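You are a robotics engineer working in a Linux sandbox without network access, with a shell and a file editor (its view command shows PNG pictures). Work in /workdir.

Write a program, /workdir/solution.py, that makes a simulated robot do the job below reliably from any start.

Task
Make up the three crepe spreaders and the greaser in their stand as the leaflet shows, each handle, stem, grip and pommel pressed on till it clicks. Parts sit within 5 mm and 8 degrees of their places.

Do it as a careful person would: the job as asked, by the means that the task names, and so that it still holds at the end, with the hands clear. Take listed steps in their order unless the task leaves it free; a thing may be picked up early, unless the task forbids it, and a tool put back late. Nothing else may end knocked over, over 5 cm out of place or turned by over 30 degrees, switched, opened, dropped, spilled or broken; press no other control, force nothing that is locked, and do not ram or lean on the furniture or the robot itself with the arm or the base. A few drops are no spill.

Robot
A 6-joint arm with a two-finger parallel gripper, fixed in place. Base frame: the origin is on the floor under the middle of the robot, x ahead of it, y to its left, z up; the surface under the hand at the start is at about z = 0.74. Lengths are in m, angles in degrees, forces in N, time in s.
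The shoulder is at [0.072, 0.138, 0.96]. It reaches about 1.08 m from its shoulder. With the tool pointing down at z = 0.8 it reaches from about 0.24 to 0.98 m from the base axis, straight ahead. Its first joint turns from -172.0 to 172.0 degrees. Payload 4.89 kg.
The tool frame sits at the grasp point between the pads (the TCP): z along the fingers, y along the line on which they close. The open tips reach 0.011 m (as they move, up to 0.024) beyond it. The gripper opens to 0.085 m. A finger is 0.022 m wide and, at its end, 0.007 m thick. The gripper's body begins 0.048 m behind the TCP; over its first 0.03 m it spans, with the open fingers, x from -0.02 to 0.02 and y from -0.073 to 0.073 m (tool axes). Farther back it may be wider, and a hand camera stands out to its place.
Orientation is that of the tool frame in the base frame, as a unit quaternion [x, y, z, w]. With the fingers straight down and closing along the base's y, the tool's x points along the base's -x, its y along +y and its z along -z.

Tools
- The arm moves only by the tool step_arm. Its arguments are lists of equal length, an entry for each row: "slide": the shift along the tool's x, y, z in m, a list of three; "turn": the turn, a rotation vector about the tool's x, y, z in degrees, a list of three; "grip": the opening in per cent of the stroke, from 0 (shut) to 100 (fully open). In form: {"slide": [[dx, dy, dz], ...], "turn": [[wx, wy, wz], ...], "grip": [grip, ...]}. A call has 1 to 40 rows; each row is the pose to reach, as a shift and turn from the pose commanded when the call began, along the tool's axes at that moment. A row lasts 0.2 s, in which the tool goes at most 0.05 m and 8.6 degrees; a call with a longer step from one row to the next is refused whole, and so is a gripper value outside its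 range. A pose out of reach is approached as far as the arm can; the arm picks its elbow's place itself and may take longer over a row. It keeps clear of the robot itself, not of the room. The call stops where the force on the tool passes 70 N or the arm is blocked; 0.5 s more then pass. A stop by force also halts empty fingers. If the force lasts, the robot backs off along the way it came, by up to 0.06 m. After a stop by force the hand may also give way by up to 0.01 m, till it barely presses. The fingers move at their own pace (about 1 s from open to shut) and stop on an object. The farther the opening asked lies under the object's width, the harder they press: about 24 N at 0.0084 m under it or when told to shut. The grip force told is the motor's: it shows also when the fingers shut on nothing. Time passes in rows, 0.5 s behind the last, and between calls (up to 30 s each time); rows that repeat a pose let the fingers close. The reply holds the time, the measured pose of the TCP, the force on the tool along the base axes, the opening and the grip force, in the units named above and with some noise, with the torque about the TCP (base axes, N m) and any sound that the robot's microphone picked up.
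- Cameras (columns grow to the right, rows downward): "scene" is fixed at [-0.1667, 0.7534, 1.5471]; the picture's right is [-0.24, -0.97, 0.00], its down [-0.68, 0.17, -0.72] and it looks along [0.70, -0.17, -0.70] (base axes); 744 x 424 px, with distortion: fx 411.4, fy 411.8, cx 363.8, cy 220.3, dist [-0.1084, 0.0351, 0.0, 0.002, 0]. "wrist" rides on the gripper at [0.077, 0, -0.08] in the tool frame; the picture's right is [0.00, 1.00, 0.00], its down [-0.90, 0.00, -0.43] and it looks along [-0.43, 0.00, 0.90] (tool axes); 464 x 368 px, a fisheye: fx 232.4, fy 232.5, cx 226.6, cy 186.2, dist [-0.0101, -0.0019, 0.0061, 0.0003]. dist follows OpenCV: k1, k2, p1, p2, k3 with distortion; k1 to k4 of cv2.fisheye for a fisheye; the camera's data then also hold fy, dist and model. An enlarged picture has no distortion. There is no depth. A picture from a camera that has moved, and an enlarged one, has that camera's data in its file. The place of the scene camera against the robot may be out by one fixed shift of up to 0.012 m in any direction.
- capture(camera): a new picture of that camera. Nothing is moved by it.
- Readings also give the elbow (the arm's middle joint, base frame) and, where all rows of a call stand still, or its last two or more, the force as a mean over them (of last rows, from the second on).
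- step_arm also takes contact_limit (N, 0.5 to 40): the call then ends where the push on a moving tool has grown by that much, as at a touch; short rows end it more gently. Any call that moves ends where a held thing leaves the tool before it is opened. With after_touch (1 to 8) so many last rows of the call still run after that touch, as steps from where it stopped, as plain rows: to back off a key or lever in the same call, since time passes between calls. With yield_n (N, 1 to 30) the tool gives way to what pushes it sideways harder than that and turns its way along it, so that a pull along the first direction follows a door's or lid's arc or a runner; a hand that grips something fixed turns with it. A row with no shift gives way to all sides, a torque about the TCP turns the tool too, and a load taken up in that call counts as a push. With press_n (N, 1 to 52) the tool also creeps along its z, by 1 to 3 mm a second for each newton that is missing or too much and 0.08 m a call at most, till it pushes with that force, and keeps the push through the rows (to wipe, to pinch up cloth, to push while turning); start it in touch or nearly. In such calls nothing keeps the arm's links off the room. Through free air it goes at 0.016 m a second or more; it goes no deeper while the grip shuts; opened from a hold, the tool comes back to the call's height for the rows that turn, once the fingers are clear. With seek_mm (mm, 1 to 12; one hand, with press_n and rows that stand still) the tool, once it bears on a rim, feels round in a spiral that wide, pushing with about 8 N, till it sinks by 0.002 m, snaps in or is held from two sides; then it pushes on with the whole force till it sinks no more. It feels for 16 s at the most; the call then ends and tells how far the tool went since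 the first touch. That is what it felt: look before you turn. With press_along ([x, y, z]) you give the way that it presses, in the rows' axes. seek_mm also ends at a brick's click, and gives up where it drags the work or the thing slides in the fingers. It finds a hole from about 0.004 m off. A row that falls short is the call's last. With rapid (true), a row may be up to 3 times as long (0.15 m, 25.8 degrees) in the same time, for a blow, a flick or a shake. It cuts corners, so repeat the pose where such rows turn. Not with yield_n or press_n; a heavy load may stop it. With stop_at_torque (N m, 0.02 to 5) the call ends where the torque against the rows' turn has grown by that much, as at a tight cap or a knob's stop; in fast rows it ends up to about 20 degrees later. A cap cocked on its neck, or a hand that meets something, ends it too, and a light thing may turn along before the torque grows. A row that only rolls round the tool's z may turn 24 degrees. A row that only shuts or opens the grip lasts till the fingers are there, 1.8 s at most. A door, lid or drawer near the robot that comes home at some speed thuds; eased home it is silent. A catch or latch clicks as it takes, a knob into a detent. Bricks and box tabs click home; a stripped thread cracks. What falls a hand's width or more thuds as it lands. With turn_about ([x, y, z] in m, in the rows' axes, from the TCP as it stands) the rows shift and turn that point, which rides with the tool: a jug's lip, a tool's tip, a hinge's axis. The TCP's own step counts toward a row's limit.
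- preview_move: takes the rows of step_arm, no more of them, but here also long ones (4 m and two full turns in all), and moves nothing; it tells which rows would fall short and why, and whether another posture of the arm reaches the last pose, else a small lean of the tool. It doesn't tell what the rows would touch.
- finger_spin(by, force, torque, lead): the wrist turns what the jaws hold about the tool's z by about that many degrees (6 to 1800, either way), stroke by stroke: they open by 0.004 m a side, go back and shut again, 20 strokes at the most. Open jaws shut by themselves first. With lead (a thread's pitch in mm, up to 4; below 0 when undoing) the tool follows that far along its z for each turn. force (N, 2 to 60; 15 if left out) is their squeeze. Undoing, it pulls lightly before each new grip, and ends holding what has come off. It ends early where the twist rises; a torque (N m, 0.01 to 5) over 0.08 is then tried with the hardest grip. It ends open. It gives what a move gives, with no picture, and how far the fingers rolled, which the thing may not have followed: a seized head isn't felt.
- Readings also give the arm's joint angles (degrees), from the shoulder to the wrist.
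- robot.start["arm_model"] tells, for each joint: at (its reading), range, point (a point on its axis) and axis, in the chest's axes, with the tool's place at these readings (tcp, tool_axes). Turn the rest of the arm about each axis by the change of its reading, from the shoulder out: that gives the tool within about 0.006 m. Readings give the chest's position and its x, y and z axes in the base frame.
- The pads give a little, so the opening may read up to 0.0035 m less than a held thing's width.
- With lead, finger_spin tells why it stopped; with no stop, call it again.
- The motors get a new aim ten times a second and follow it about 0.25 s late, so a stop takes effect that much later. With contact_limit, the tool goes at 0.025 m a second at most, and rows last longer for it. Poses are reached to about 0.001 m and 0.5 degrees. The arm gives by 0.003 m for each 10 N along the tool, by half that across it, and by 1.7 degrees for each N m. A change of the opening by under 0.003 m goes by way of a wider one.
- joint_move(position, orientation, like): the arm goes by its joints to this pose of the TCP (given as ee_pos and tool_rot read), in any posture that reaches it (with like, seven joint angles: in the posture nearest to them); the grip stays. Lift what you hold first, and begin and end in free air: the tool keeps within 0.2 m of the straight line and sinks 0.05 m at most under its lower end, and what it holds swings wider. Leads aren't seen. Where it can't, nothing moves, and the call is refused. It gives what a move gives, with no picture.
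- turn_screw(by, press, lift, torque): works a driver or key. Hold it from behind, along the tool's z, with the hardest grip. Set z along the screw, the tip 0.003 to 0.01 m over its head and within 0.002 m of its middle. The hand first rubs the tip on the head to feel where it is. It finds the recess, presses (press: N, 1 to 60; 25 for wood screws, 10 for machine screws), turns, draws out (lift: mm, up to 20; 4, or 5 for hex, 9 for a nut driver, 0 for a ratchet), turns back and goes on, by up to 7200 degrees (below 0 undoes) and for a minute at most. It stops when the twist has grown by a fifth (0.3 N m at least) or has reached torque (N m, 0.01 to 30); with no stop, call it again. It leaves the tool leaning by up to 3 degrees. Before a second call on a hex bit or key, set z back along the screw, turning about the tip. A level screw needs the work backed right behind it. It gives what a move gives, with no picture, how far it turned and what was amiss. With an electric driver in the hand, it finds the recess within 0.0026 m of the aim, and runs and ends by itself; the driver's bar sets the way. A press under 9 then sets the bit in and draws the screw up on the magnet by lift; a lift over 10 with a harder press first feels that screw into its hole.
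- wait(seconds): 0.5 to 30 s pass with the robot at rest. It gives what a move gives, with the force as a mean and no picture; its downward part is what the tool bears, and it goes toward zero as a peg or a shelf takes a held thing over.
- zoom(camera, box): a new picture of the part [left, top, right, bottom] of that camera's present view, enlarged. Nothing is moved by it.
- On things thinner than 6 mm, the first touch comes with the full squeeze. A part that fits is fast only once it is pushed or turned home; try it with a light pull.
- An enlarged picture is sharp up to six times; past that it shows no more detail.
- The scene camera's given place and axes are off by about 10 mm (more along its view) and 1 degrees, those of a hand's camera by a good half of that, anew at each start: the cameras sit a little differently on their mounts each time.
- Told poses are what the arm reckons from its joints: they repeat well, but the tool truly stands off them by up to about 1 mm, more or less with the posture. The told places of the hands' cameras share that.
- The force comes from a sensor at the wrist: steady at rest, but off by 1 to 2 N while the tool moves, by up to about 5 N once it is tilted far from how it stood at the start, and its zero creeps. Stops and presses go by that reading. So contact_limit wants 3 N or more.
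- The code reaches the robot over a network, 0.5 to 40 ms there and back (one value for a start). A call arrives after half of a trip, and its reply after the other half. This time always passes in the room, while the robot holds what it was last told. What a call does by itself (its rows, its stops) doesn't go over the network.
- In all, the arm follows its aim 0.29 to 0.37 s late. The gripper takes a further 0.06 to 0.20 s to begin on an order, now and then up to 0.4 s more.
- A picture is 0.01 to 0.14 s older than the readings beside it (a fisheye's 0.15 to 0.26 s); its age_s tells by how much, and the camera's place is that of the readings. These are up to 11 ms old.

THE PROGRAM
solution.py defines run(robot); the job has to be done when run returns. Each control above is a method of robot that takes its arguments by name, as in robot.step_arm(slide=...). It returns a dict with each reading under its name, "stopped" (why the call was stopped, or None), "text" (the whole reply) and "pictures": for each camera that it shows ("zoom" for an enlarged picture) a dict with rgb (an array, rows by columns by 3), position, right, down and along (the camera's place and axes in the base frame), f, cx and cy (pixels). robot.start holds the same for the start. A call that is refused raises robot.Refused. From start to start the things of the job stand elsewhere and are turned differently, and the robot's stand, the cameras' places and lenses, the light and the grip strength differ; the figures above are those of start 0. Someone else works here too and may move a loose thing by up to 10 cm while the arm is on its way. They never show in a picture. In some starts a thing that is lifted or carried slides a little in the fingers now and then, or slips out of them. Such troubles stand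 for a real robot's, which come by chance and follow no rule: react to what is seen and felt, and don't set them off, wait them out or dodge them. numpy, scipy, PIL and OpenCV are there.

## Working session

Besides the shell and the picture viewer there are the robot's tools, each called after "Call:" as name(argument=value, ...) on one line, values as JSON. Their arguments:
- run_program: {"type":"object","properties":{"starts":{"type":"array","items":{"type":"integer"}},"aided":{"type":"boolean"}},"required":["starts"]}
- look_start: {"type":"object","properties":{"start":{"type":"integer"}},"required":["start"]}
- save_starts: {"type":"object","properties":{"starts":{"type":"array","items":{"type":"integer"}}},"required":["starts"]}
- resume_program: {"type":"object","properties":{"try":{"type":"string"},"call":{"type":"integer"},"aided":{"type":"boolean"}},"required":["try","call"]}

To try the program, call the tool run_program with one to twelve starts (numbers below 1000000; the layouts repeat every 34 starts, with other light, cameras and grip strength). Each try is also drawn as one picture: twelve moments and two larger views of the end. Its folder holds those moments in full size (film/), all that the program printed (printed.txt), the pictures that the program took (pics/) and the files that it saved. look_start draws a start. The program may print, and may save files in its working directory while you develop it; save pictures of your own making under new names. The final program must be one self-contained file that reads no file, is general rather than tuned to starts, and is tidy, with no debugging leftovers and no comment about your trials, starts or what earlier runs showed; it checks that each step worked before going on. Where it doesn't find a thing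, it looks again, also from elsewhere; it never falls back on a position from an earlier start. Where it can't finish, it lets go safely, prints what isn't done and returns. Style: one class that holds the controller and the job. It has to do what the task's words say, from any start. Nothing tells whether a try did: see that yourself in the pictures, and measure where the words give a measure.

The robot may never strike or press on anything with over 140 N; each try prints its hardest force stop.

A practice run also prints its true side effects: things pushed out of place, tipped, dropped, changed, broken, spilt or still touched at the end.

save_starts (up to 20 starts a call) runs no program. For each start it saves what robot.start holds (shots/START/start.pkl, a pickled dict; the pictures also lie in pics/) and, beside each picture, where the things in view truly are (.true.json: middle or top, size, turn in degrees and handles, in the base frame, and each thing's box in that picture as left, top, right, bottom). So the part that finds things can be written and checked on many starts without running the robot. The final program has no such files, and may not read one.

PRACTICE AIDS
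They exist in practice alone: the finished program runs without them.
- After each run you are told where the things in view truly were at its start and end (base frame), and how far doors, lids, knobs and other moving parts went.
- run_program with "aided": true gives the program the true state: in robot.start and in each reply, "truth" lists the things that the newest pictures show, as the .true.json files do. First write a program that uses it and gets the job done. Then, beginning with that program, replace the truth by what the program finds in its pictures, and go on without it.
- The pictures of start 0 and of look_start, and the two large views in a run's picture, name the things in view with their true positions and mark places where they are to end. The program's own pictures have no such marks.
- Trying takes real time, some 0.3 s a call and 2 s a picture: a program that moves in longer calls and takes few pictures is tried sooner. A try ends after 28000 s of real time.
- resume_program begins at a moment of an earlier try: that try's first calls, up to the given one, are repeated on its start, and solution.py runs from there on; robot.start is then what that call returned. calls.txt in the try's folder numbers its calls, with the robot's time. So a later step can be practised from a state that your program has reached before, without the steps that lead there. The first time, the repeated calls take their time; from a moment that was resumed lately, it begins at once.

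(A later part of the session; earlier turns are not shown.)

```bash
cd /workdir && cat src/head.py src/things.py src/job0.py
```

```text
"""Makes up three crepe spreaders and a greaser in their stand, in the order of the leaflet."""
from itertools import permutations, product
from types import SimpleNamespace as NS

import cv2
import numpy as np
from scipy.ndimage import gaussian_filter1d
from scipy.optimize import least_squares
from scipy.spatial import ConvexHull
from scipy.spatial.transform import Rotation as Rot

MM = 0.001
X, Y, UP = np.eye(3)

# The stand, in its own frame: (x, bar length) of each slot, the well, and their heights.
SLOTS = ((-0.112, 0.12), (-0.045, 0.15), (0.022, 0.18))
WELL_X, SEAT_Y = 0.098, 0.006
STAND_TOP, SLOT_FLOOR, WELL_FLOOR = 0.032, 0.014, 0.021

# The drilled block that holds the handles and the stem: x of its holes, and the height of the parts' feet.
RACK_HOLES, RACK_FLOOR = (-0.0902, -0.0316, 0.0261), 0.008
RACK_STEM, RACK_STEM_FLOOR = 0.088, 0.02

# Each colour as boxes: spans of the three tints, relative to the table top.
COLOURS = {
    'table': [((-0.07, 0.14), (-0.09, 0.09), (-1.2, 0.6))],
    'stand': [((-0.32, -0.05), (-0.02, 0.27), (-2.5, -0.1))],
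    'wood': [((-0.36, 0.06), (0.16, 0.7), (-0.12, 2)), ((-0.3, 0.06), (0.21, 0.7), (-1.2, 2))],
    'red': [((0.25, 2), (-0.3, 0.3), (-2, 2))],
    'green': [((-2, -0.55), (0.1, 1.2), (-2, 2))],
    'blue': [((-2, -0.45), (-2, -0.33), (-2, 2))],
    'black': [((-0.6, -0.17), (-0.35, 0.02), (-3, -0.05)), ((-0.6, -0.04), (-0.35, 0.04), (-3, -0.5))],
    'pale': [((-0.55, -0.22), (-0.2, 0.14), (-0.15, 2))],
    'steel': [((-0.6, -0.14), (-0.25, 0.14), (-0.7, 2))],
}
GREYS = ('black', 'pale', 'steel')

STROKE = 0.085           # the gripper's widest opening
LEAST_BEND = 12          # degrees that the elbow keeps from straight
PAD_DEPTH = 0.014        # from the finger tips to the point of the pads that holds a part
PAD_HALF = 0.011         # half the width of a pad
FINGER_GAP = 0.016       # how much wider than a part the fingers open
LEAST_SPAN = 0.6         # the share of a part's width under which the fingers are empty
HOVER = 0.05             # how far over a grasp or a seat the hand stops to look
# Offsets (ahead, aside, spin) by which one try after another feels for a seat, in units of the part's play.
PROBES = ((0, 0, 0), (0, 0, 0), (1, 0, 0), (-1, 0, 0), (0, 1, 0), (0, -1, 0), (2, 0, 1), (-2, 0, -1), (0, 0, 0))
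TILTS = np.arange(-172.5, 181, 7.5)
# ---------------------------------------------------------------- the things of the job

def new_thing(name, kind, colour, bodies, hole=None, **more):
    """A thing made of convex bodies; hole is the height and radius of a bore in one of its ends."""
    cloud = np.concatenate([body.cloud for body in bodies])
    size = np.cbrt(sum(np.ptp(body.cloud, axis=0).prod() for body in bodies))
    return NS(name=name, kind=kind, colour=colour, bodies=bodies, hole=hole, cloud=cloud, size=size,
              middle=(cloud.min(0) + cloud.max(0)) / 2, height=cloud[:, 2].max(), round=bodies[0].round,
              T=None, on=None, home=False, last_seen=None, doubts=0, **more)


def new_part(name, kind, colour, bodies, base, seat, depth, width, holds, rests, hole=None):
    """A part that goes depth into or over its base, to the pose seat in the base's frame.

    It is gripped across its width, at one of the heights in holds, and stays on a table in the attitudes in rests.
    """
    part = new_thing(name, kind, colour, bodies, hole, base=base, seat=seat, depth=depth, width=width, rests=rests,
                     clicks=kind not in ('bar', 'puck'))
    part.grasps = grasps_of(part, holds)
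    return part


def new_fixtures():
    stand = new_thing('stand', 'stand', 'stand', [brick((-150, 150), (-110, 110), (0, 32))])
    rack = new_thing('rack', 'rack', 'wood', [brick((-120, 120), (-32, 32), (0, 36))])
    card = NS(cloud=np.array([[x, y, z] for x in (-210, 210) for y, z in ((-96.5, 0), (37.5, 265))]) * MM, round=False)
    return stand, rack, new_thing('leaflet', 'leaflet', 'pale', [card])


def new_parts(stand):
    """The parts, in the order of the leaflet's steps."""
    bars, handles, grips = [], [], []
    any_way = list(turn(Y, [0, 90, 180]))
    for (x, length), size, colour, tall in zip(SLOTS, ('short', 'medium', 'long'), ('red', 'green', 'blue'),
                                               (124, 149, 174)):
        block = [brick((-length / 2 / MM, length / 2 / MM), (-9, 9), (0, 40), 1.1)]
        bars.append(new_part(f'{size} bar', 'bar', 'wood', block, stand, frame([x, SEAT_Y, SLOT_FLOOR], turn(UP, 90)),
                             0.018, 0.018, [0.036, 0.039, 0.02], any_way + [turn(X, 90)], (0.04, 0.005)))
        dowel = [lathe((5.5, 14), (6.5, 15), (6.5, tall - 1.2), (5.3, tall)), lathe((3.8, 0), (4.8, 1), (4.8, 14))]
        handles.append(new_part(f'{size} handle', 'handle', 'wood', dowel, bars[-1], frame([0, 0, 0.026]),
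                                0.014, 0.013, np.r_[tall - 20, tall - 12, tall - 45:8:-16] * MM, [turn(Y, 90)]))
        cap = [lathe((10.4, 0), (11.5, 2), (11.5, 29.7), (9.5, 33.5))]
        grips.append(new_part(f'{colour} grip', 'grip', colour, cap, handles[-1], frame([0, 0, (tall - 26) * MM]),
                              0.026, 0.023, [0.021, 0.025, 0.012], any_way, (0.0, 0.0065)))
    felt = [lathe((26.3, 0), (27.5, 1.2), (27.5, 26.8), (26.3, 28))]
    puck = new_part('felt puck', 'puck', 'pale', felt, stand, frame([WELL_X, SEAT_Y, WELL_FLOOR]),
                    0.011, 0.055, [0.028, 0.022, 0.014, 0.006], any_way, (0.028, 0.005))
    pin = [lathe((25.4, 16), (26, 16.6), (26, 18.5), (25.4, 19.1)), lathe((6, 19), (6, 73), (5, 74)),
           lathe((3.5, 0), (4.5, 1), (4.5, 16))]
    stem = new_part('greaser stem', 'stem', 'steel', pin, puck, frame([0, 0, 0.012]),
                    0.016, 0.012, [0.056, 0.066, 0.044], turn(Y, [36, 110]))
    knob = [lathe((10, 5), (15.6, 13.7), (17, 24), (12, 32.7)), lathe((10, 0), (10, 5))]
    pommel = new_part('black pommel', 'pommel', 'black', knob, stem, frame([0, 0, 0.058]),
                      0.016, 0.033, [0.023, 0.012], turn(Y, [0, 68, 95, 180]))
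    return bars[::-1] + handles[::-1] + grips[::-1] + [puck, stem, pommel]


def rack_seats(part):
    """The poses in the rack's frame at which a part may stand in it."""
    if part.kind == 'handle':
        return [frame([x, 0, RACK_FLOOR]) for x in RACK_HOLES]
    return [frame([RACK_STEM, 0, RACK_STEM_FLOOR])] if part.kind == 'stem' else []


def resting(thing, R, point):
    """The pose of a thing that is turned by R and rests on a level surface, its middle over a point of it."""
    return frame(np.r_[(point - R @ thing.middle)[:2], point[2] - (thing.cloud @ R[2]).min()], R)


def squared(thing, R):
    """An attitude rid of a round thing's spin, and set level if it is nearly so."""
    if thing.round:
        R = R @ turn(UP, np.degrees(np.arctan2(R[2, 1], R[2, 0])))
    up = R @ np.where(abs(R[2]) < 0.09, 0, R[2])
    return Rot.from_rotvec(np.cross(up, UP) / np.linalg.norm(up)).as_matrix() @ R


def grasps_of(part, holds):
    """The ways to grip a part, cheapest first: the tool's pose in the part's frame, the width, and a cost."""
    grasps = []

    def add(point, R, width, cost):
        grasps.append(NS(G=frame(point, R) @ frame([0, 0, PAD_DEPTH - tip_reach(width)]), width=width, cost=cost))

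    for tilt in TILTS:
        R, cost = tool_axes(0, tilt), abs(tilt) / 12 + 0.2 * (tilt < 0)
        cos, sin = abs(R[2, 2]), abs(R[0, 2])
        for rank, height in enumerate(holds):
            for shift in (0,) if part.round else (0, -0.02, 0.02, -0.04, 0.04):
                add([shift, 0, height], R, part.width, cost + min(0.5 * rank ** 2, rank + 1) + abs(shift) * 40)
            # A thin part that lies flat has to be taken with the very tips.
            short = PAD_DEPTH * sin + PAD_HALF * cos + 0.002 - part.width / 2
            if part.round and short > 0 and sin > 0.45:
                add([-np.sign(tilt) * short, 0, height], R, part.width, cost + min(0.5 * rank ** 2, rank + 1) + 4)
        # A bar that lies on its side has to be taken across its height.
        if not part.round and abs(tilt) < 65:
            short = PAD_DEPTH * cos + PAD_HALF * sin + 0.003 - part.width / 2
            for side, shift in product((90, -90), (0, -0.02, 0.02, -0.04, 0.04)):
                point = part.middle + turn(X, side) @ [shift, 0, short]
                add(point, turn(X, side) @ R, part.height, cost + abs(shift) * 40 + 4)
    return sorted(grasps, key=lambda grasp: grasp.cost)


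def mouth_of(part):
    """Points round the place where a part enters its base, in the frame of the seated part."""
    if part.kind == 'bar':
        half = part.bodies[0].cloud[:, 0].max()
        return np.array([[x, y, part.depth] for x in np.linspace(-half, half, 7) for y in (-0.01, 0.01)])
    radius = 0.028 if part.kind in ('puck', 'stem') else 0.008
    return turn(UP, np.arange(0, 360, 30))[:, :, 0] * radius + UP * part.depth


def squashed(part, hold, width):
    """A part as it looks between the fingers, which squash felt."""
    if part.kind != 'puck':
        return part
    across, squash = hold[1, :3], max(0.0, 1 - (width + 0.0005) / part.width)
    cloud = part.cloud - squash * np.outer((part.cloud - part.middle) @ across, across)
    return NS(**{**vars(part), 'bodies': [NS(cloud=cloud, round=True)]})


def solids_of(thing, T):
    """A thing as boxes with rounded upright edges: (pose, half sizes, radius). The leaflet brings the wall along."""
    if thing.kind == 'leaflet':
        return [(T @ frame([0, -0.0295, 0.1325], turn(X, -26.8)), np.array([0.213, 0.003, 0.151]), 0.0),
                (T @ frame([0, 0.04, 0.09]), np.array([0.213, 0.06, 0.09]), 0.0),
                (T @ frame([0, 0.3, 0.5]), np.array([0.45, 0.19, 0.5]), 0.0)]
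    solids = []
    for body in thing.bodies:
        low, high = body.cloud.min(0), body.cloud.max(0)
        half = (high - low) / 2
        solids.append((T @ frame((low + high) / 2), half * UP if body.round else half, half[0] * body.round))
    return solids


def gap_to(solids, centres, radii):
    """The least gap between each set of balls and the solids."""
    gap = np.full(centres.shape[:-2], 1.0)
    for T, half, radius in solids:
        q = abs((centres - T[:3, 3]) @ T[:3, :3]) - half
        flat = np.hypot(np.maximum(q[..., 0], 0), np.maximum(q[..., 1], 0)) - radius
        gap = np.minimum(gap, (np.hypot(np.maximum(flat, 0), np.maximum(q[..., 2], 0)) - radii).min(-1))
    return gap


def balls_of(thing):
    """Balls (x, y, z, radius) that fill a part."""
    balls = []
    for T, half, radius in solids_of(thing, np.eye(4)):
        half = half + [radius, radius, 0]
        r = max(half.min(), 0.006)
        spans = [np.linspace(r - h, h - r, int(np.ceil((h - r) / r)) + 1) if h > r else [0] for h in half]
        spots = np.stack(np.meshgrid(*spans), -1).reshape(-1, 3)
        if radius:
            spots[:, :2] *= np.minimum(1, (radius - r) / (np.hypot(*spots[:, :2].T) + 1e-9)).clip(0)[:, None]
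        balls.append(np.c_[carry(T, spots), np.full(len(spots), r)])
    return np.concatenate(balls)


# ---------------------------------------------------------------- the hand

def tip_reach(opening):
    """How far the finger tips stand beyond the tool's origin."""
    return 0.024 - 0.0572 + np.sqrt(0.0572 ** 2 - (opening / 2 - 0.0058) ** 2)


def hand_balls(opening, tip):
    """Balls (x, y, z, radius) round the hand and its camera, in the tool frame; the radii include a margin."""
    y, knee, heel = opening / 2, 0.056 + opening * 0.085, -0.06 - opening * 0.2
    finger = [(0.009, y + 0.004, tip - 0.002, 0.004), (0.008, y + 0.009, tip - 0.007, 0.0055)]
    finger += [(0.005, y + 0.006, tip - k, 0.008) for k in (0.008, 0.018, 0.028)]
    finger += [(0.009, y + 0.009, tip - 0.047, 0.013), (0.005, y + 0.024, tip - 0.047, 0.014),
               (0.005, (y + 0.024 + knee) / 2, (tip - 0.047 + heel) / 2, 0.015), (0.005, knee, heel, 0.017),
               (0.007, y / 2 + 0.013, tip / 2 - 0.066, 0.018), (0.003, 0.045, -0.09, 0.022),
               (0.002, 0.013, -0.07, 0.024)]
    balls = [(sx * x, sy * y, z, r) for x, y, z, r in finger for sx in (-1, 1) for sy in (-1, 1)]
    balls += [(0.083, 0, -0.092, 0.029), (0.052, 0, -0.105, 0.02), (-0.042, 0, -0.094, 0.027), (-0.042, 0, -0.112, 0.027)]
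    balls += [(0, 0, z, 0.048) for z in np.arange(-0.105, -0.28, -0.028)]
    return np.array(balls)


def hand_clouds(opening):
    """Convex pieces of the hand that hide things from its camera."""
    y, tip, knee, heel = opening / 2, tip_reach(opening), 0.056 + opening * 0.085, -0.06 - opening * 0.2
    pieces = [[(0.011, y, tip), (0.011, y + 0.008, tip), (0.011, y, tip - 0.038), (0.011, y + 0.014, tip - 0.038)],
              [(0.0135, y + 0.006, tip - 0.042), (0.0135, y + 0.031, tip - 0.042), (0.0135, knee + 0.008, heel + 0.004),
               (0.0135, knee, heel - 0.01)],
              [(0.0195, y + 0.001, tip - 0.046), (0.0195, y + 0.012, tip - 0.041), (0.0195, y + 0.018, tip - 0.05),
               (0.0195, 0.005, -0.085), (0.0195, 0.022, -0.085)],
              [(0.017, 0, -0.06), (0.017, 0.03, -0.06), (0.036, 0, -0.085), (0.036, 0.045, -0.085)]]
    return [np.array([(sx * x, sy * y, z) for x, y, z in piece for sx in (-1, 1)]) for piece in pieces for sy in (-1, 1)]


def tool_axes(heading, tilt=0.0):
    """The tool's axes with its camera looking along heading and its fingers leaning that way by tilt."""
    return turn(UP, heading) @ turn(Y, 180 - tilt)


# ---------------------------------------------------------------- the controller and the job

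class Job:
    def __init__(self, robot):
        self.robot = robot
        self.arm = self.measure_arm()
        self.stand, self.rack, self.leaflet = new_fixtures()
        self.parts = new_parts(self.stand)
        for part in self.parts:
            part.on = self.rack if rack_seats(part) else None
        self.things = [self.stand, self.rack, self.leaflet] + self.parts
        self.table_z = 0.74
        self.unexplored = [(frame([0, 0, self.table_z]), np.array([2, 2, 0.27]), 0.0)]
        self.daring = 0.0
        self.held = self.hold = self.span = None
        self.stances = {}
        self.opening = STROKE
        self.clicks = 0
        self.note(robot.start)
        self.fisheye = robot.start['pictures']['wrist']
        tool = frame(self.T[:3, 3], np.dot(robot.start['arm_model']['tool_axes'], robot.start['chest axes']).T)
        self.lens = np.linalg.inv(tool) @ place_of(self.fisheye)
        self.mount = np.eye(4)
        self.table = None
        self.overviews = []

    # ------------------------------------------------------------ moving

    def note(self, reply):
        self.T = frame(reply['ee_pos'], Rot.from_quat(reply['tool_rot']).as_matrix())
        self.width = reply['grip_width']
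        self.clicks += str(reply.get('heard')).count('snap')
        return reply

    def follow(self, poses, **options):
        """Takes the tool through close poses; tells whether it got to the last one without a stop."""
        while len(poses):
            steps = []
            for a, b in zip([self.T, *poses], poses):
                far, angle = apart(a, b)
                count = int(max(far / 0.046, angle / 7.8)) + 1
                steps += between(a, b, np.arange(1, count + 1) / count)
            rows = np.linalg.inv(self.T) @ steps[:40]
            turns = Rot.from_matrix(rows[:, :3, :3]).as_rotvec(degrees=True)
            count = int((np.maximum.accumulate(np.linalg.norm(turns, axis=1)) < 150).sum())
            reply = self.note(self.robot.step_arm(slide=rows[:count, :3, 3].tolist(), turn=turns[:count].tolist(),
                                                  grip=[100 * self.opening / STROKE] * count, **options))
            self.check_hold()
            if reply['stopped']:
                return False
            poses = steps[count:]
        return True

    def check_hold(self):
        """Breaks off what is being done if the part has slipped out of the fingers."""
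        part = self.held
        if part is not None and self.width < LEAST_SPAN * self.span:
            part.T, self.held = self.T @ self.hold, None
            self.forget(part, 2)
            raise InterruptedError(f'The {part.name} slipped out of the fingers.')

    def slide(self, goal, step, rest=0, **options):
        far, angle = apart(self.T, goal)
        count = int(max(far / step, angle / 4)) + 1
        return self.follow(between(self.T, goal, [*np.arange(1, count + 1) / count] + [1] * rest), **options)

    def settle(self, goal, within=0.0003):
        """Goes straight to a near pose, and corrects what the motors leave over."""
        for _ in range(4):
            far, angle = apart(self.T, goal)
            if (far < within and angle < 600 * within) or not self.slide(goal, 0.01, rest=1):
                break

    def fingers(self, opening):
        self.opening = opening
        self.follow([self.T])

    def course(self, goal, height):
        """Rows from here up to a height, round the first joint and down to the goal."""
        ends = np.stack([self.T, goal])
        x, y, z = (ends[:, :3, 3] - self.arm.pivot * [1, 1, 0]).T
        azimuth = np.degrees(np.arctan2(y, x))
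        first, last = np.c_[azimuth, np.hypot(x, y), z, np.einsum('nij,nj->ni', turn(UP, -azimuth), ends[:, :3, 2]),
                            self.roll_of(ends, self.posture(ends[:, :3, 3], ends[:, :3, 2]))]
        knots = [first, first.copy(), last.copy(), last]
        knots[1][2], knots[2][2] = max(height, z[0]), max(height, z[1])
        rows = []
        for a, b in zip(knots, knots[1:]):
            d = abs(b - a)
            far = np.linalg.norm([np.radians(d[0]) * max(a[1], b[1]), d[1], d[2]])
            angle = np.degrees(np.linalg.norm(d[3:6])) * 1.5 + abs(b[0] - a[0] - b[6] + a[6]) + d[0] / 3
            count = int(np.ceil(1.5 * max(far / 0.04, angle / 7) - 0.01))
            t = np.arange(1, count + 1)[:, None] / max(count, 1)
            rows.append(a + (b - a) * t * t * (3 - 2 * t))
        rows = np.concatenate(rows + [[last, last]])
        R = turn(UP, rows[:, 0])
        p = self.arm.pivot * [1, 1, 0] + R[:, :, 0] * rows[:, 1:2] + UP * rows[:, 2:3]
        axis = np.einsum('nij,nj->ni', R, rows[:, 3:6] / np.linalg.norm(rows[:, 3:6], axis=1)[:, None])
        for _ in range(4):
            joints = self.posture(p, axis)
            p = p - joints.out * np.maximum(joints.excess - 0.0004, 0)[:, None]
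        roll = np.radians(rows[:, 6:])
        across = np.cross(joints.fore_axis, axis) * np.sin(roll) - joints.fore_axis * np.cos(roll)
        return np.stack([frame(at, np.c_[x, np.cross(z, x), z]) for at, x, z in zip(p, across, axis)])

    def balls(self, opening=None):
        """Balls round the hand and what it holds."""
        if self.held is None:
            opening = max(self.width, opening or 0)
            return hand_balls(min(opening, STROKE), tip_reach(min(self.width, self.opening)))
        load = balls_of(self.held)
        return np.r_[hand_balls(self.span, tip_reach(self.span)), np.c_[carry(self.hold, load[:, :3]), load[:, 3]]]

    def route(self, goal, opening=None):
        """The lowest course to the goal that keeps clear of everything, or None."""
        balls, solids = self.balls(opening), self.solids()
        ends = self.room(np.stack([self.T, goal]), balls, solids, False)
        blind = any(thing.T is None for thing in self.things)
        best, lowest = (-np.inf, None), goal[2, 3] if blind else min(self.T[2, 3], goal[2, 3])
        for height in lowest + np.arange(0, 0.45, 0.025):
            rows = self.course(goal, height)
            poses = np.concatenate([between(a, b, [0.5, 1]) for a, b in zip([self.T, *rows], rows)])
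            needed = 0.018
            for end, gap in zip((self.T, goal), ends):
                needed = np.minimum(needed, gap - 0.002 + 0.1 * np.linalg.norm(poses[:, :3, 3] - end[:3, 3], axis=1))
            gaps = self.room(poses, balls, solids, False)
            spare = (gaps - needed).min()
            if spare > best[0] + 0.0005 and gaps.min() > min(*ends, 0.005) - 0.002:
                best = (spare, rows)
            if spare >= 0:
                break
        return best[1]

    def travel(self, goal, opening=None):
        """Goes to a pose in free air; tells whether it arrived."""
        for _ in range(3):
            rows = self.route(goal, opening)
            if rows is None:
                return False
            self.opening = self.opening if opening is None else opening
            self.follow(rows)
            far, angle = apart(self.T, goal)
            if far < 0.006 and angle < 2:
                return True
        return False
```

```bash
cd /workdir && cat knobs.py dev.py; cat src/plan.py
```

```text
PATIENCE, SEED, DROP_ROWS, SKIP = 600, 0, (3, 45), ()
DROPS = dict(bar=0.3, handle=0.45, grip=0.4, puck=0.6, stem=0.7, pommel=0.7)


# ================================================================ DEV ONLY
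import time as _time, pickle as _pickle, os as _os, traceback as _tb
np.set_printoptions(precision=2, suppress=True, linewidth=200)
_D = NS(n=0, views=[], job=None, truth={}, t0=_time.time(), fits=0)
def _pose(T): return f'{np.round(T[:3,3]*1e3,1)} y{yaw_of(T):.1f} l{lean_of(T):.1f}'
_D.file = open('log.txt', 'w', buffering=1); _D.was = {}; _D.rel = None
def _log(*a): print(f'[{getattr(_D,"time",0):.0f}s c{getattr(_D,"calls",0)}]', *a, file=_D.file)
_print = print
def print(*a, **k):
    _print(*a, **k)
    if not k: _log('SAY', *a)
def _watch(self, reply):
    for t in reply.get('truth') or []:
        n = t['name'].replace('spreader ', ''); c = np.array(t['centre'])
        if self.held is not None and self.held.name == n:
            rel = carry(np.linalg.inv(self.T), c)
            if _D.rel is not None and _D.rel[0] == n and np.linalg.norm(rel - _D.rel[1]) > 0.0035: _log('TRUTH SLID', n, (rel - _D.rel[1]) * 1e3); _D.rel = None
            if _D.rel is None or _D.rel[0] != n: _D.rel = (n, rel)
            _D.was.pop(n, None)
        else:
            if _D.rel is not None and _D.rel[0] == n: _D.rel = None; _log('TRUTH LET GO', n, c * 1e3, np.array(t.get('size', 0)) * 1e3)
            if n in _D.was and np.linalg.norm(c - _D.was[n]) > 0.004: _log('TRUTH MOVED', n, _D.was[n] * 1e3, c * 1e3)
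            _D.was[n] = c
_note = Job.note
def _note2(self, reply):
    _D.time = reply.get('time', 0)
    for t in reply.get('truth') or []: _D.truth[t['name'].replace('spreader ', '')] = t
    r = _note(self, reply); _watch(self, reply)
    if reply.get('stopped') or reply.get('heard'):
        _log('   ', _pose(self.T), 'F', reply['wrist_force'], 'w', reply['grip_width'], (reply.get('stopped') or '')[:70], reply.get('heard') or '')
    return r
Job.note = _note2
_view_of = Job.view_of
def _view_of2(self, picture):
    v = _view_of(self, picture); _D.n += 1; v.n = _D.n; v.marks = []
    _flush(); _D.views.append(v)
    _os.makedirs('v', exist_ok=True)
    _pickle.dump(dict(picture={k: x for k, x in picture.items()}, T=self.T, width=self.width, mount=self.mount, table=self.table, table_z=self.table_z,
                      held=self.held and self.held.name, span=self.span, truth=dict(_D.truth), hold=self.hold, things={t.name: (t.T, t.on and t.on.name, t.home) for t in self.things}), open(f'v/{v.n:03d}.pkl', 'wb'))
    return v
Job.view_of = _view_of2
def _flush(keep=3):
    while len(_D.views) > keep:
        v = _D.views.pop(0)
        im = np.ascontiguousarray(v.rgb.astype(np.uint8)[..., ::-1])
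        cs, _ = cv2.findContours(v.hand.copy(), cv2.RETR_LIST, cv2.CHAIN_APPROX_NONE); cv2.drawContours(im, cs, -1, (255, 0, 255), 1)
        for k, (pts, text, share) in enumerate(v.marks[-6:]):
            for u in pts[::2]:
                if abs(u).max() < 2000: cv2.circle(im, (int(round(u[0])), int(round(u[1]))), 0, (0, 255, 0) if share > 0.55 else (0, 0, 255), 2)
            cv2.putText(im, text, (3, 30 + 14 * k), 0, 0.45, (255, 255, 0), 1)
        cv2.putText(im, str(v.n), (3, 14), 0, 0.5, (0, 255, 255), 2)
        cv2.imwrite(f'v/{v.n:03d}.jpg', im)
_fit = fit
def fit(sights, thing, T, slack, reach, floor=-np.inf, about=None):
    r = _fit(sights, thing, T, slack, reach, floor, about)
    v, covers = sights[0]
    if hasattr(v, 'marks') and not getattr(_D, 'quiet', 0):
        e = edges(v, thing, r.T, 0.0007, v.hand | paint(v, covers, 3), floor)
        v.marks.append((project(v, e.points), f'{thing.name} {r.share:.2f}/{r.count}', r.share))
        c = carry(r.T, thing.middle); t = _D.truth.get({'rack': 'drilled block'}.get(thing.name, thing.name))
        _log(f'  v{v.n} fit {thing.name} {r.share:.2f}/{r.count} {_pose(r.T)} d{(c-carry(T,thing.middle))*1e3} a{apart(T,r.T)[1]:.1f}', f'err{(c-t["centre"])*1e3}' if t else '')
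    return r
def _wrap(name, show=None):
    f = getattr(Job, name, None)
    if f is None: return
    def g(self, *a, **k):
        t = _time.process_time(); r = f(self, *a, **k)
        _log(name, *[x.name for x in a if hasattr(x, 'name')], show(self, r, a) if show else (r if isinstance(r, (bool, np.bool_, str)) else ''), f'cpu{_time.process_time()-t:.1f}')
        return r
    setattr(Job, name, g)
_wrap('calibrate', lambda s, r, a: f'{s.mount[:3,3]*1e3} {Rot.from_matrix(s.mount[:3,:3]).as_rotvec(degrees=True)} stand {_pose(s.stand.T)}')
_wrap('survey', lambda s, r, a: '\n' + '\n'.join(f'      {t.name} {t.T is not None and _pose(t.T)}' for t in s.things) if len(a[0]) > 5 else '')
_wrap('choose_move', lambda s, r, a: 'NO GRASP False' if r[0] is None else f'cost {r[0].cost:.1f} w{r[0].width} pick {_pose(r[0].pick)} put {_pose(r[0].put)} ' + (f'REST {r[1][0] and r[1][0].name} {r[1][1][2,:3]}' if r[1] else ''))
_wrap('press', lambda s, r, a: f'{r} off {(s.T[:3,3]-a[1][:3,3])*1e3}')
_wrap('gauge_hold', lambda s, r, a: f'{r} hold {s.hold[:3,3]*1e3} axis {s.hold[:3,2]*57.3}')
for _n in ('measure_base', 'put_aside', 'install', 'find_stand', 'find_leaflet', 'read_rack', 'forget', 'pick', 'place', 'insert', 'set_down', 'confirm', 'push', 'review', 'sticks'): _wrap(_n)
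_study = Job.study
def _study2(self, parts, points):
    if not parts: return
    _D.quiet = 1; t0 = _time.process_time(); n = _D.n; _study(self, parts, points); _D.quiet = 0
    _pickle.dump(dict(parts=[p.name for p in parts], points=points, views=list(range(n + 1, _D.n + 1)), found={p.name: p.T for p in parts}), open(f'v/study{n+1:03d}.pk', 'wb'))
    for p in parts:
        t = _D.truth.get(p.name)
        _log('STUDY', f'v{n+1}', p.name, 'none' if p.T is None else f'{carry(p.T, p.middle)*1e3} up {p.T[2,:3]} on {p.on and p.on.name} err {t and (carry(p.T, p.middle) - t["centre"])*1e3}', f'cpu{_time.process_time()-t0:.1f}')
        for v in _D.views if p.T is not None else []:
            if v.n > n: v.marks.append((project(v, outline(v, p, p.T)[0]), p.name, 1))
Job.study = _study2

_install = Job.install
def _install2(self, part):
    _D.mark = _D.time; _D.job = self
    _D.drop = int(_D.rng.integers(*DROP_ROWS)) if _D.rng.uniform() < DROPS.get(part.kind, 0) else None
    if part.kind in SKIP: return
    _install(self, part); _D.mark = 1e9
Job.install = _install2
_route = Job.route
def _route2(self, goal, opening=None):
    r = _route(self, goal, opening)
    if r is None: _log('NO ROUTE', _pose(self.T), '->', _pose(goal))
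    return r
Job.route = _route2
_examine = Job.examine
def _examine2(self, view, thing, *a, **k):
    r = _examine(self, view, thing, *a, **k); print(f'          v{view.n} {thing.name} share {r.share:.2f}/{r.count} fill {r.fill:.2f} shown {r.shown:.2f} hole {r.hole:.2f} good {r.good} up {r.T[2,:3]}', file=_D.file); return r
Job.examine = _examine2
class _Spy:
    def __init__(s, r): s.r = r; s.start = r.start; s.Refused = r.Refused
    def __getattr__(s, name):
        def call(**k):
            if getattr(_D, 'time', 0) - getattr(_D, 'mark', 1e9) > PATIENCE: raise Exception('DEV patience')
            if name == 'step_arm' and getattr(_D, 'drop', None) is not None and _D.job.held is not None and 'contact_limit' not in k:
                n = len(k['grip'])
                if _D.drop < n:
                    m = _D.drop + 2; wide = min(100, 100 * (_D.job.span + 0.012) / STROKE)
                    s.r.step_arm(slide=k['slide'][:m], turn=k['turn'][:m], grip=([0] * _D.drop + [wide] * 2)[:min(m, n)])
                    reply = dict(s.r.step_arm(slide=[[0, 0, 0]], turn=[[0, 0, 0]], grip=[0])); reply['stopped'] = 'DEV DROP'
                    _D.drop = None; _D.calls += 2
                    return reply
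                _D.drop -= n
            reply = getattr(s.r, name)(**k); _D.calls = getattr(_D, 'calls', 0) + 1
            for t in reply.get('truth') or []: _D.truth[t['name'].replace('spreader ', '')] = t
            return reply
        return call
_run = run
def run(robot):
    _D.rng = np.random.default_rng(int(robot.start['pictures']['scene']['rgb'].sum()) + SEED)
    try: _run(_Spy(robot))
    except Exception as e: print('DEV patience' if 'patience' in str(e) else _tb.format_exc(limit=-3))
    _flush(0); print('real', round(_time.time() - _D.t0), 'cpu', round(_time.process_time()), 'views', _D.n)
    # ------------------------------------------------------------ the arm's reach and room

    def measure_arm(self):
        start = self.robot.start
        model = start['arm_model']
        points, side = np.array(model['point']), np.array(model['axis'][1])
        across = (points - points[0]) @ side
        flat = points - np.outer(across, side)
        return NS(pivot=points[0] + start['chest position'], upper=np.linalg.norm(flat[3] - flat[1]),
                  fore=np.linalg.norm(flat[4] - flat[3]), upper_side=across[1], fore_side=across[3],
                  wrist_side=across[5], wrist=0.1, tool=np.linalg.norm(points[6] - model['tcp']) + 0.1,
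                  roll=model['range'][6][1] - 6)

    def posture(self, p, z):
        """The arm's joints for tool places p and tool axes z; excess is how far they lie out of reach."""
        arm = self.arm
        wrist = p - arm.tool * z
        rel = wrist - arm.pivot
        pan = np.arctan2(rel[:, 1], rel[:, 0]) - np.arcsin(np.minimum(1, arm.wrist_side / np.hypot(*rel[:, :2].T)))
        out = np.stack([np.cos(pan), np.sin(pan), 0 * pan], 1)
        side = np.cross(UP, out)
        fore_axis = np.cross(z, side)
        swing = np.linalg.norm(fore_axis, axis=1)
        fore_axis /= swing[:, None] + 1e-9
        knuckle = wrist - arm.wrist * fore_axis
        r, h = ((knuckle - arm.pivot) * out).sum(1), knuckle[:, 2] - arm.pivot[2]
        longest = (arm.upper + arm.fore) * np.cos(np.radians(LEAST_BEND / 2))
        bend = np.arccos(np.clip((r * r + h * h - arm.upper ** 2 - arm.fore ** 2) / (2 * arm.upper * arm.fore), -1, 1))
        lift = np.arctan2(r, h) - np.arctan2(arm.fore * np.sin(bend), arm.upper + arm.fore * np.cos(bend))
        elbow = arm.pivot + arm.upper * (np.sin(lift)[:, None] * out + np.cos(lift)[:, None] * UP)
        return NS(out=out, side=side, fore_axis=fore_axis, wrist=wrist, knuckle=knuckle, elbow=elbow,
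                  excess=r - np.sqrt(np.maximum(longest ** 2 - h * h, 0)), cramped=(r < 0.2) | (swing < 0.35))

    def roll_of(self, poses, joints):
        x, z = poses[:, :3, 0], poses[:, :3, 2]
        return np.degrees(np.arctan2((np.cross(x, joints.fore_axis) * z).sum(1), -(joints.fore_axis * x).sum(1)))

    def room(self, poses, balls, solids, strict=True):
        """For each tool pose the gap that hand and arm leave to the table and the solids; -1 if out of reach."""
        arm = self.arm
        j = self.posture(poses[:, :3, 3], poses[:, :3, 2])
        ok = (j.excess < 0.0005) & ~j.cramped & (abs(self.roll_of(poses, j)) < arm.roll) if strict else j.excess < 0.003
        hand = np.einsum('nij,kj->nki', poses[ok, :3, :3], balls[:, :3]) + poses[ok, None, :3, 3]
        wrist, knuckle, elbow, side, axis = (a[ok, None] for a in (j.wrist, j.knuckle, j.elbow, j.side, j.fore_axis))
        fore_end = knuckle + (arm.fore_side - arm.wrist_side) * side
        links = [(wrist, knuckle - 0.025 * axis, 5, 0.053), (knuckle, fore_end - 0.015 * side, 6, 0.053),
                 (fore_end, elbow + arm.fore_side * side, 12, 0.056), (elbow, elbow + 0.15 * side, 4, 0.075),
                 (elbow + arm.upper_side * side, arm.pivot + arm.upper_side * side, 10, 0.066)]
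        limbs = np.concatenate([a + (b - a) * np.linspace(0, 1, n)[:, None] for a, b, n, _ in links], 1)
        centres = np.concatenate([hand, limbs], 1)
        radii = np.concatenate([balls[:, 3]] + [np.full(n, r) for _, _, n, r in links])
        gap = np.full(len(poses), -1.0)
        gap[ok] = np.min([gap_to(solids, centres, radii), gap_to(self.unexplored, hand, balls[:, 3]),
                          (centres[..., 2] - radii).min(-1) - self.table_z], 0)
        return gap

    def solids(self, moved=None):
        """All that stands on the table, with the things in moved at other poses."""
        poses = [(thing, (moved or {}).get(thing.name, thing.T)) for thing in self.things if thing is not self.held]
        return [solid for thing, T in poses if T is not None for solid in solids_of(thing, T)]

    # ------------------------------------------------------------ choosing grasps

    def seat_of(self, part):
        """Where a part belongs; it stands square to the stand however its base is seen to lean."""
        seat = part.base.T @ part.seat
        return frame(seat[:3, 3], turn(UP, yaw_of(seat)))

    def stance(self, part, T, G, width, solids):
        """The best tool pose that holds a part at T with the grasp G, and what it costs (None: there is none)."""
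        poses = T @ SPINS[::1 if part.round else len(SPINS) // 2] @ G
        slant = abs(poses[:, 2, 1])
        poses = poses[(poses[:, 2, 2] < -0.35) & (slant < min(slant.min() + 0.1, 0.75))]
        balls = hand_balls(width + FINGER_GAP, tip_reach(width))
        gap = np.ones(len(poses))
        for rise in np.linspace(0, HOVER, 4):
            if len(poses):
                gap = np.minimum(gap, self.room(raised(poses, rise), balls, solids))
                poses, gap = poses[gap > -self.daring], gap[gap > -self.daring]
        if not len(poses):
            return None, np.inf
        wide = self.room(poses, balls[balls[:, 3] > 0.01], solids)
        joints = self.posture(poses[:, :3, 3], poses[:, :3, 2])
        cost = (np.maximum(0.015 - wide, 0) * 120 - np.minimum(gap, 0) * 1000 + abs(poses[:, 2, 1]) * 10
                + np.maximum(joints.excess + 0.012, 0) * 50 + abs(self.roll_of(poses, joints)) / 300
                + np.maximum(poses[:, 2, 2] + 0.7, 0) * 12)
        return poses[cost.argmin()], cost.min()

    def plan_move(self, part, start, goal):
        """The cheapest grasp that serves both at the start and at the goal, or None."""
        ends = [(T, self.solids({part.name: T}), self.stances.setdefault(T.tobytes(), {})) for T in (start, goal)]
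        best = None
        for k, grasp in enumerate(part.grasps):
            if best and grasp.cost >= best.cost:
                break
            cost, poses = grasp.cost, []
            for T, solids, known in ends:
                if cost < np.inf:
                    if k not in known:
                        known[k] = self.stance(part, T, grasp.G, grasp.width, solids)
                    poses.append(known[k][0])
                    cost += known[k][1]
            if cost < (best.cost if best else np.inf):
                best = NS(pick=poses[0], put=poses[1], width=grasp.width, cost=cost)
        return best
```

```bash
cd /workdir && cat src/job1.py
```

```text
    # ------------------------------------------------------------ picking and placing

    def free_spots(self, part):
        """Some places on the table where there is room to set a part down, the nearest first."""
        middle = self.azimuth(self.stand.T[:3, 3])
        spots = np.array([self.spot(middle + side, radius) for side in range(-50, 51, 5)
                          for radius in np.arange(0.45, 0.86, 0.05)])
        span = np.ptp(part.cloud) / 2 + 0.04
        around = spots[:, None] + turn(UP, np.arange(0, 360, 30))[:, :, 0] * span
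        seen = np.max([sample(colour_map(view, 'table'), project(view, around)) for view in self.overviews], 0)
        others = [solid for thing in self.things if thing.T is not None and thing is not part
                  for solid in solids_of(thing, thing.T)]
        spots = spots[(seen.min(1) > 0.5) & (gap_to(others, spots[:, None], span) > 0.01)]
        chosen = []
        for spot in sorted(spots, key=lambda spot: np.linalg.norm(spot - part.T[:3, 3])):
            if all(np.linalg.norm(spot - other) > 0.09 for other in chosen):
                chosen.append(spot)
        return chosen[:8]

    def rests_for(self, part):
        """Poses at which a part can be left for a while, each with what it then stands in."""
        yield from ((on, T) for on, T in self.seats_for(part) if on is self.rack)
        for R, spot in product(part.rests, self.free_spots(part)):
            for heading in (0,) if part.round and abs(R[2, 2]) > 0.99 else (180, 0, 90, -90, 135, -135, 45, -45):
                yield None, resting(part, turn(UP, self.azimuth(spot) + heading) @ R, spot)

    def choose_move(self, part):
        """How to take a part to its seat; or, where no one grasp serves, to a rest on the way there; or None."""
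        seat = self.seat_of(part)
        for self.daring, onward in ((0.0, True), (0.002, True), (0.002, False), (0.006, False)):
            self.stances = {}
            plan = self.plan_move(part, part.T, seat)
            if plan:
                return plan, None
            for on, T in self.rests_for(part):
                plan = self.plan_move(part, part.T, T)
                if plan and (self.plan_move(part, T, seat) if onward else apart(part.T, T)[0] > 0.05):
                    return plan, (on, T)
        return None, None

    def pick(self, part, plan):
        """Grips a part as planned and lifts it; tells whether it is held."""
        opening = plan.width + FINGER_GAP
        if not self.travel(raised(plan.pick, HOVER), opening):
            return False
        believed = part.T
        self.notice(self.look(carry(part.T, part.middle), 0.13))
        if part.T is None:
            return False
        if not (self.measure(part, reach=0.002, lean=5) if part.on else self.measure(part)):
            self.forget(part.on if part.on is self.rack else part)
            return False
        pose = part.T @ np.linalg.inv(believed) @ plan.pick
        way = np.stack([raised(pose, rise) for rise in np.linspace(0, HOVER, 5)])
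        gap = self.room(way, hand_balls(opening, tip_reach(plan.width)), self.solids(), False).min()
        if apart(plan.pick, pose)[0] > 0.015 or gap < -self.daring - 0.002:
            return False
        self.settle(raised(pose, HOVER), 0.0015)
        self.slide(pose, 0.005, contact_limit=5)
        if apart(self.T, pose)[0] < 0.004:
            self.settle(pose, 0.0007)
            self.fingers(0.0)
            if LEAST_SPAN * plan.width < self.width < plan.width + 0.003:
                self.held, self.hold, self.span, part.on = part, np.linalg.inv(self.T) @ part.T, plan.width, None
                self.slide(raised(self.T, HOVER), 0.01, rest=1)
                return True
            self.fingers(opening)
        self.slide(raised(pose, HOVER), 0.01)
        self.forget(part.on if part.on is self.rack else part)
        return False

    def gauge_hold(self):
        """Sees how the part sits in the fingers now; tells whether that could be seen."""
        part, T = self.held, self.T @ self.hold
        view = self.look(carry(T, part.cloud), 0.015)
        pads = self.T @ frame([0, 0, tip_reach(self.span) - PAD_DEPTH])
        model = squashed(part, self.hold, self.width)
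        best = NS(share=0.0)
        for reach, swing, drop in ((0.002, 1, 0), (0.005, 4, 0), (0.005, 4, 0.008), (0.005, 4, -0.008),
                                   (0.012, 12, 0), (0.006, 6, 0.016), (0.006, 6, -0.016)):
            result = fit([(view, self.blends(part))], model, raised(T, -drop), [reach, 0.0005, reach, 0.5, swing, 0.5],
                         reach, about=pads)
            if result.count > 30 and 1 - result.share < 0.6 * (1 - best.share):
                best = result
            if best.share > 0.9:
                break
        if best.share < 0.65:
            return False
        self.hold, part.T = np.linalg.inv(self.T) @ best.T, best.T
        return True

    def put_pose(self, goal):
        """The tool pose that brings the held part to a goal, or None."""
        part = self.held
        return self.stance(part, goal, np.linalg.inv(self.hold), self.span, self.solids() + solids_of(part, goal))[0]

    def aim(self, near, goal):
        """The tool pose close to near that brings the held part exactly to the goal."""
        spin = yaw_of(np.linalg.inv(goal) @ near @ self.hold)
        spin = spin if self.held.round else 180 * round(spin / 180)
        return goal @ frame(R=turn(UP, spin)) @ np.linalg.inv(self.hold)

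    def viewpoints(self, put):
        """Poses over the seat from which both the held part and the place where it goes in show well, best first."""
        part = self.held
        mouth = carry(self.seat_of(part), mouth_of(part))
        lens = self.lens @ self.mount
        view = NS(T=lens, f=200, centre=np.array([220, 220]), dist=None, rgb=np.zeros((440, 440)))
        clear = 1 - paint(view, hand_clouds(self.span) + clouds_of(part, self.hold), 2)
        ends = project(view, carry(self.hold, UP * [[0], [0.01], [0.03], [part.height + 0.005]]))
        ahead, aside = np.cross(put[:3, 1], UP), put[:3, 1]
        shifts = np.array([ahead * a + aside * b + UP * (part.depth + c) for a in (0, -0.02, 0.02, -0.04, 0.04)
                           for b in (0, -0.03, 0.03) for c in (0.02, 0.035, 0.05)])
        poses = np.stack([frame(shift) @ put for shift in shifts])
        cost = np.linalg.norm(shifts - shifts[0], axis=1) * 5
        for k, pose in enumerate(poses):
            view.T = pose @ lens
            cost[k] -= sample(clear, project(view, mouth)).mean()
            if part.kind == 'handle':
                cost[k] += sample(paint(view, self.blends(part), 9), ends).mean()
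            if part.kind == 'grip':
                cost[k] += sample(paint(view, self.blends(part.base), 3), project(view, mouth)).mean()
        balls, solids = self.balls(), self.solids()
        halfway = np.stack([frame(shift * [0.5, 0.5, 1]) @ put for shift in shifts])
        gap = np.min([self.room(way, balls, solids) for way in (poses, halfway)]
                     + [self.room(raised(poses, rise), balls, solids, False) for rise in (0.03, 0.06)], 0)
        order = np.argsort(cost + np.maximum(0.015 - gap, 0) * 50)
        return [*poses[order[gap[order] > 0.004][:3]], raised(put, HOVER)]

    def release(self, T, on):
        """Lets go of the held part, which stands at T in the thing on, and lifts the hand."""
        part = self.held
        self.fingers(self.span + FINGER_GAP)
        self.held, part.T, part.on = None, T, on
        self.slide(raised(self.T, HOVER), 0.01, rest=1)

    def insert(self, part):
        """Takes the held part to its seat and works it in; tells whether it is in."""
        for ahead, aside, spin in np.multiply(PROBES, (0.002, 0.0012, 0.7) if part.kind == 'bar' else (0.003, 0.002, 0)):
            put = self.put_pose(self.seat_of(part))
            if put is None or not any(self.travel(pose) for pose in self.viewpoints(put)):
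                return False
            self.gauge_hold()
            self.measure_base(part)
            goal = self.aim(put, self.seat_of(part))
            if apart(put, goal)[0] > 0.012:
                continue
            shift = np.cross(put[:3, 1], UP) * ahead + put[:3, 1] * aside
            goal = nudged(goal, np.r_[shift, UP * np.radians(spin)], goal[:3, 3])
            self.slide(raised(goal, self.T[2, 3] - goal[2, 3]), 0.015)
            self.settle(raised(goal, part.depth + 0.009))
            if self.press(part, goal):
                return True
            self.slide(raised(goal, part.depth + 0.02), 0.005)
        return False

    def measure_base(self, part):
        """Sees where the thing is that a part goes into or onto; failing that, where the stand is."""
        base = part.base
        mouth = carry(self.seat_of(part), mouth_of(part))
        if base.kind == 'handle':
            view = self.look(carry(base.T, UP * [[base.height], [base.height - 0.05]]), 0.02)
            seen = self.measure(base, view, 0.001, lean=1)
        else:
            seen = base is not self.stand and self.measure(base.base if base.kind == 'stem' else base, reach=0.002)
        mouth[:, 2] = self.table_z + STAND_TOP
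        return seen or any(self.measure(self.stand, self.look(mouth, margin), 0.003) for margin in (0.06, 0.2))

    def press(self, part, goal):
        """Lowers the held part into its seat and pushes ever harder till it clicks; tells whether it has gone in."""
        clicks = self.clicks
        for force in (4, 9, 22) if part.clicks else (4, 4):
            stopped = not self.slide(raised(goal, -0.002 - force / 2500), 0.0015, contact_limit=force)
            short = self.T[2, 3] - goal[2, 3]
            part.home = self.clicks > clicks and short < 0.004
            if self.clicks > clicks or (not part.clicks and short < 0.003):
                return True
            if force == 9 and not (stopped and short < part.depth - 0.004):
                break
        return self.sticks(part) if part.clicks else short < part.depth / 2

    def sticks(self, part):
        """Lifts the held part a little to see whether its base comes along; if so, sets both down again."""
        root, start = part.base, self.T
        while root.base is not self.stand:
            root = root.base
        self.slide(raised(start, 0.009), 0.003, rest=1)
        view = self.look(carry(root.T, root.cloud), 0.02)
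        still, lifted = (self.examine(view, root, raised(root.T, rise), 0.001, rise=0.001) for rise in (0, 0.007))
        if lifted.share < still.share + 0.15:
            return False
        self.slide(raised(start, -0.004), 0.0015, contact_limit=9)
        return True

    def push(self, part, force):
        """Presses on the top of a part in its seat with the shut fingers; tells whether it is down."""
        seat, clicks = self.seat_of(part), self.clicks
        high = max(part.T[2, 3] - seat[2, 3], 0.006) + 0.012
        solids = self.solids({part.name: seat})
        for tilt in sorted(TILTS[abs(TILTS) < 65], key=abs):
            tips = frame(UP * part.height, tool_axes(0, tilt)) @ frame([-np.sign(tilt) * PAD_HALF, 0, -tip_reach(0)])
            pose, _ = self.stance(part, seat, raised(tips, 0.006), 0.0, solids)
            if pose is not None and self.travel(raised(pose, HOVER), 0.0):
                break
        else:
            return False
        pose = raised(pose, -0.006)
        self.settle(raised(pose, high), 0.0006)
        self.slide(raised(pose, -0.005), 0.0015, contact_limit=4)
        proud = self.T[2, 3] - pose[2, 3]
        self.slide(raised(pose, -0.004 - force / 2500), 0.0015, contact_limit=force)
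        self.slide(raised(pose, HOVER), 0.01, rest=1)
        return self.clicks > clicks or abs(proud) < 0.002

    def sits(self, part):
        """Sees whether a part that does not click is down in its seat."""
        seat = self.seat_of(part)
        if not self.measure(part, reach=0.002, rise=0.003, lean=3):
            return False
        if np.linalg.norm(seat[:3, 3] - part.T[:3, 3]) > 0.004 or lean_of(part.T) > 3:
            return False
        part.T = frame([*part.T[:2, 3], seat[2, 3]], turn(UP, yaw_of(part.T)))
        return True

    def confirm(self, part):
        """Checks that a part in its seat is home, and pushes it home if it is not."""
        if part.clicks:
            part.home = part.home or self.push(part, 36)
            part.T = self.seat_of(part)
        else:
            part.home = self.sits(part) or (self.push(part, 6) and self.sits(part))
        if not part.home:
            self.forget(part, 2)
        return part.home

    def set_down(self, on, goal):
        """Sets the held part down on the table or in the rack; tells whether it did."""
        part, put = self.held, self.put_pose(goal)
        if put is None or not self.travel(raised(put, HOVER)):
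            return False
        self.gauge_hold()
        if on is not None:
            goal = np.linalg.inv(on.T) @ goal
            self.measure(on, reach=0.002)
            goal = on.T @ goal
        put = self.aim(put, goal)
        self.settle(raised(put, 0.01 if on is None else 0.035), 0.0007)
        self.slide(raised(put, -0.004), 0.0015, contact_limit=4)
        if self.T[2, 3] > put[2, 3] + 0.008:
            self.slide(raised(put, HOVER), 0.01)
            return False
        self.release(put @ self.hold, on)
        if on is None:
            # It may tip or roll as it is let go.
            self.forget(part, 2)
        return True

    def put_aside(self):
        """Frees the hand of a part that it cannot seat as it holds it."""
        for on, T in self.rests_for(self.held):
            if self.set_down(on, T):
                return
        raise RuntimeError('there is no place to set a part down')

    def fetch(self, part):
        """Picks a part up and takes it to its seat, or to a rest from which it can be seated."""
        plan, rest = self.choose_move(part)
        if plan is None:
            self.forget(part)
        elif self.pick(part, plan):
            self.gauge_hold()
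            if rest is not None:
                self.set_down(*rest)
            elif self.insert(part):
                self.release(self.seat_of(part), part.base)
            if self.held is not None:
                self.put_aside()

    def install(self, part):
        """Brings a part home, whatever happens to it on the way."""
        for _ in range(14):
            try:
                self.search(part)
                if part.on is part.base and self.confirm(part):
                    return
                self.search(part)
                self.fetch(part)
            except InterruptedError as slip:
                print(slip)
        raise RuntimeError(f'the {part.name} would not go into its place')

    # ------------------------------------------------------------ the job

    def explore(self):
        self.find_stand()
        self.find_leaflet()
        self.unexplored[0][1][2] = 0.2
        self.calibrate()
        self.survey(self.things)
        self.unexplored = []

    def review(self):
        """Looks over the work from several sides, and forgets the parts that are plainly not in their places."""
        centre = carry(self.stand.T, UP * 0.08)
        fills = {part.name: [] for part in self.parts}
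        for turned in (70, -70, 0):
            if self.face(centre, 0.45, self.azimuth(centre) + turned + np.array([0, 20, -20]), (48, 36)):
                view = self.look([carry(part.T, part.middle) for part in self.parts], 0.04)
                self.measure(self.stand, view)
                for part in self.parts:
                    look = self.examine(view, part, part.T, 0.002)
                    fills[part.name] += [1.0 if look.good else look.fill] * (look.shown > 0.4)
        for part in self.parts[::-1]:
            if max(fills[part.name], default=1) < 0.15:
                self.forget(part)

    def withdraw(self):
        """Lowers and lets go of anything that is still held, and takes the hand well away from the work."""
        if self.held is not None:
            self.held = None
            self.slide(raised(self.T, self.table_z - self.T[2, 3]), 0.005, contact_limit=4)
            self.fingers(self.span + FINGER_GAP)
            self.slide(raised(self.T, HOVER), 0.01)
        point = self.spot(self.azimuth(self.T[:3, 3]), 0.55)
        self.face(point, 0.55, [self.azimuth(point)], (15, 25))

    def run(self):
        try:
            self.explore()
            for _ in range(3):
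                for part in self.parts:
                    if not part.home:
                        self.install(part)
                self.review()
                if all(part.home for part in self.parts):
                    break
        except (RuntimeError, self.robot.Refused) as trouble:
            print(f'Stopped: {trouble}.')
        self.withdraw()
        undone = [part.name for part in self.parts if not part.home]
        print('Not in place: ' + ', '.join(undone) + '.' if undone else 'The spreaders and the greaser are made up.')


def run(robot):
    Job(robot).run()
```

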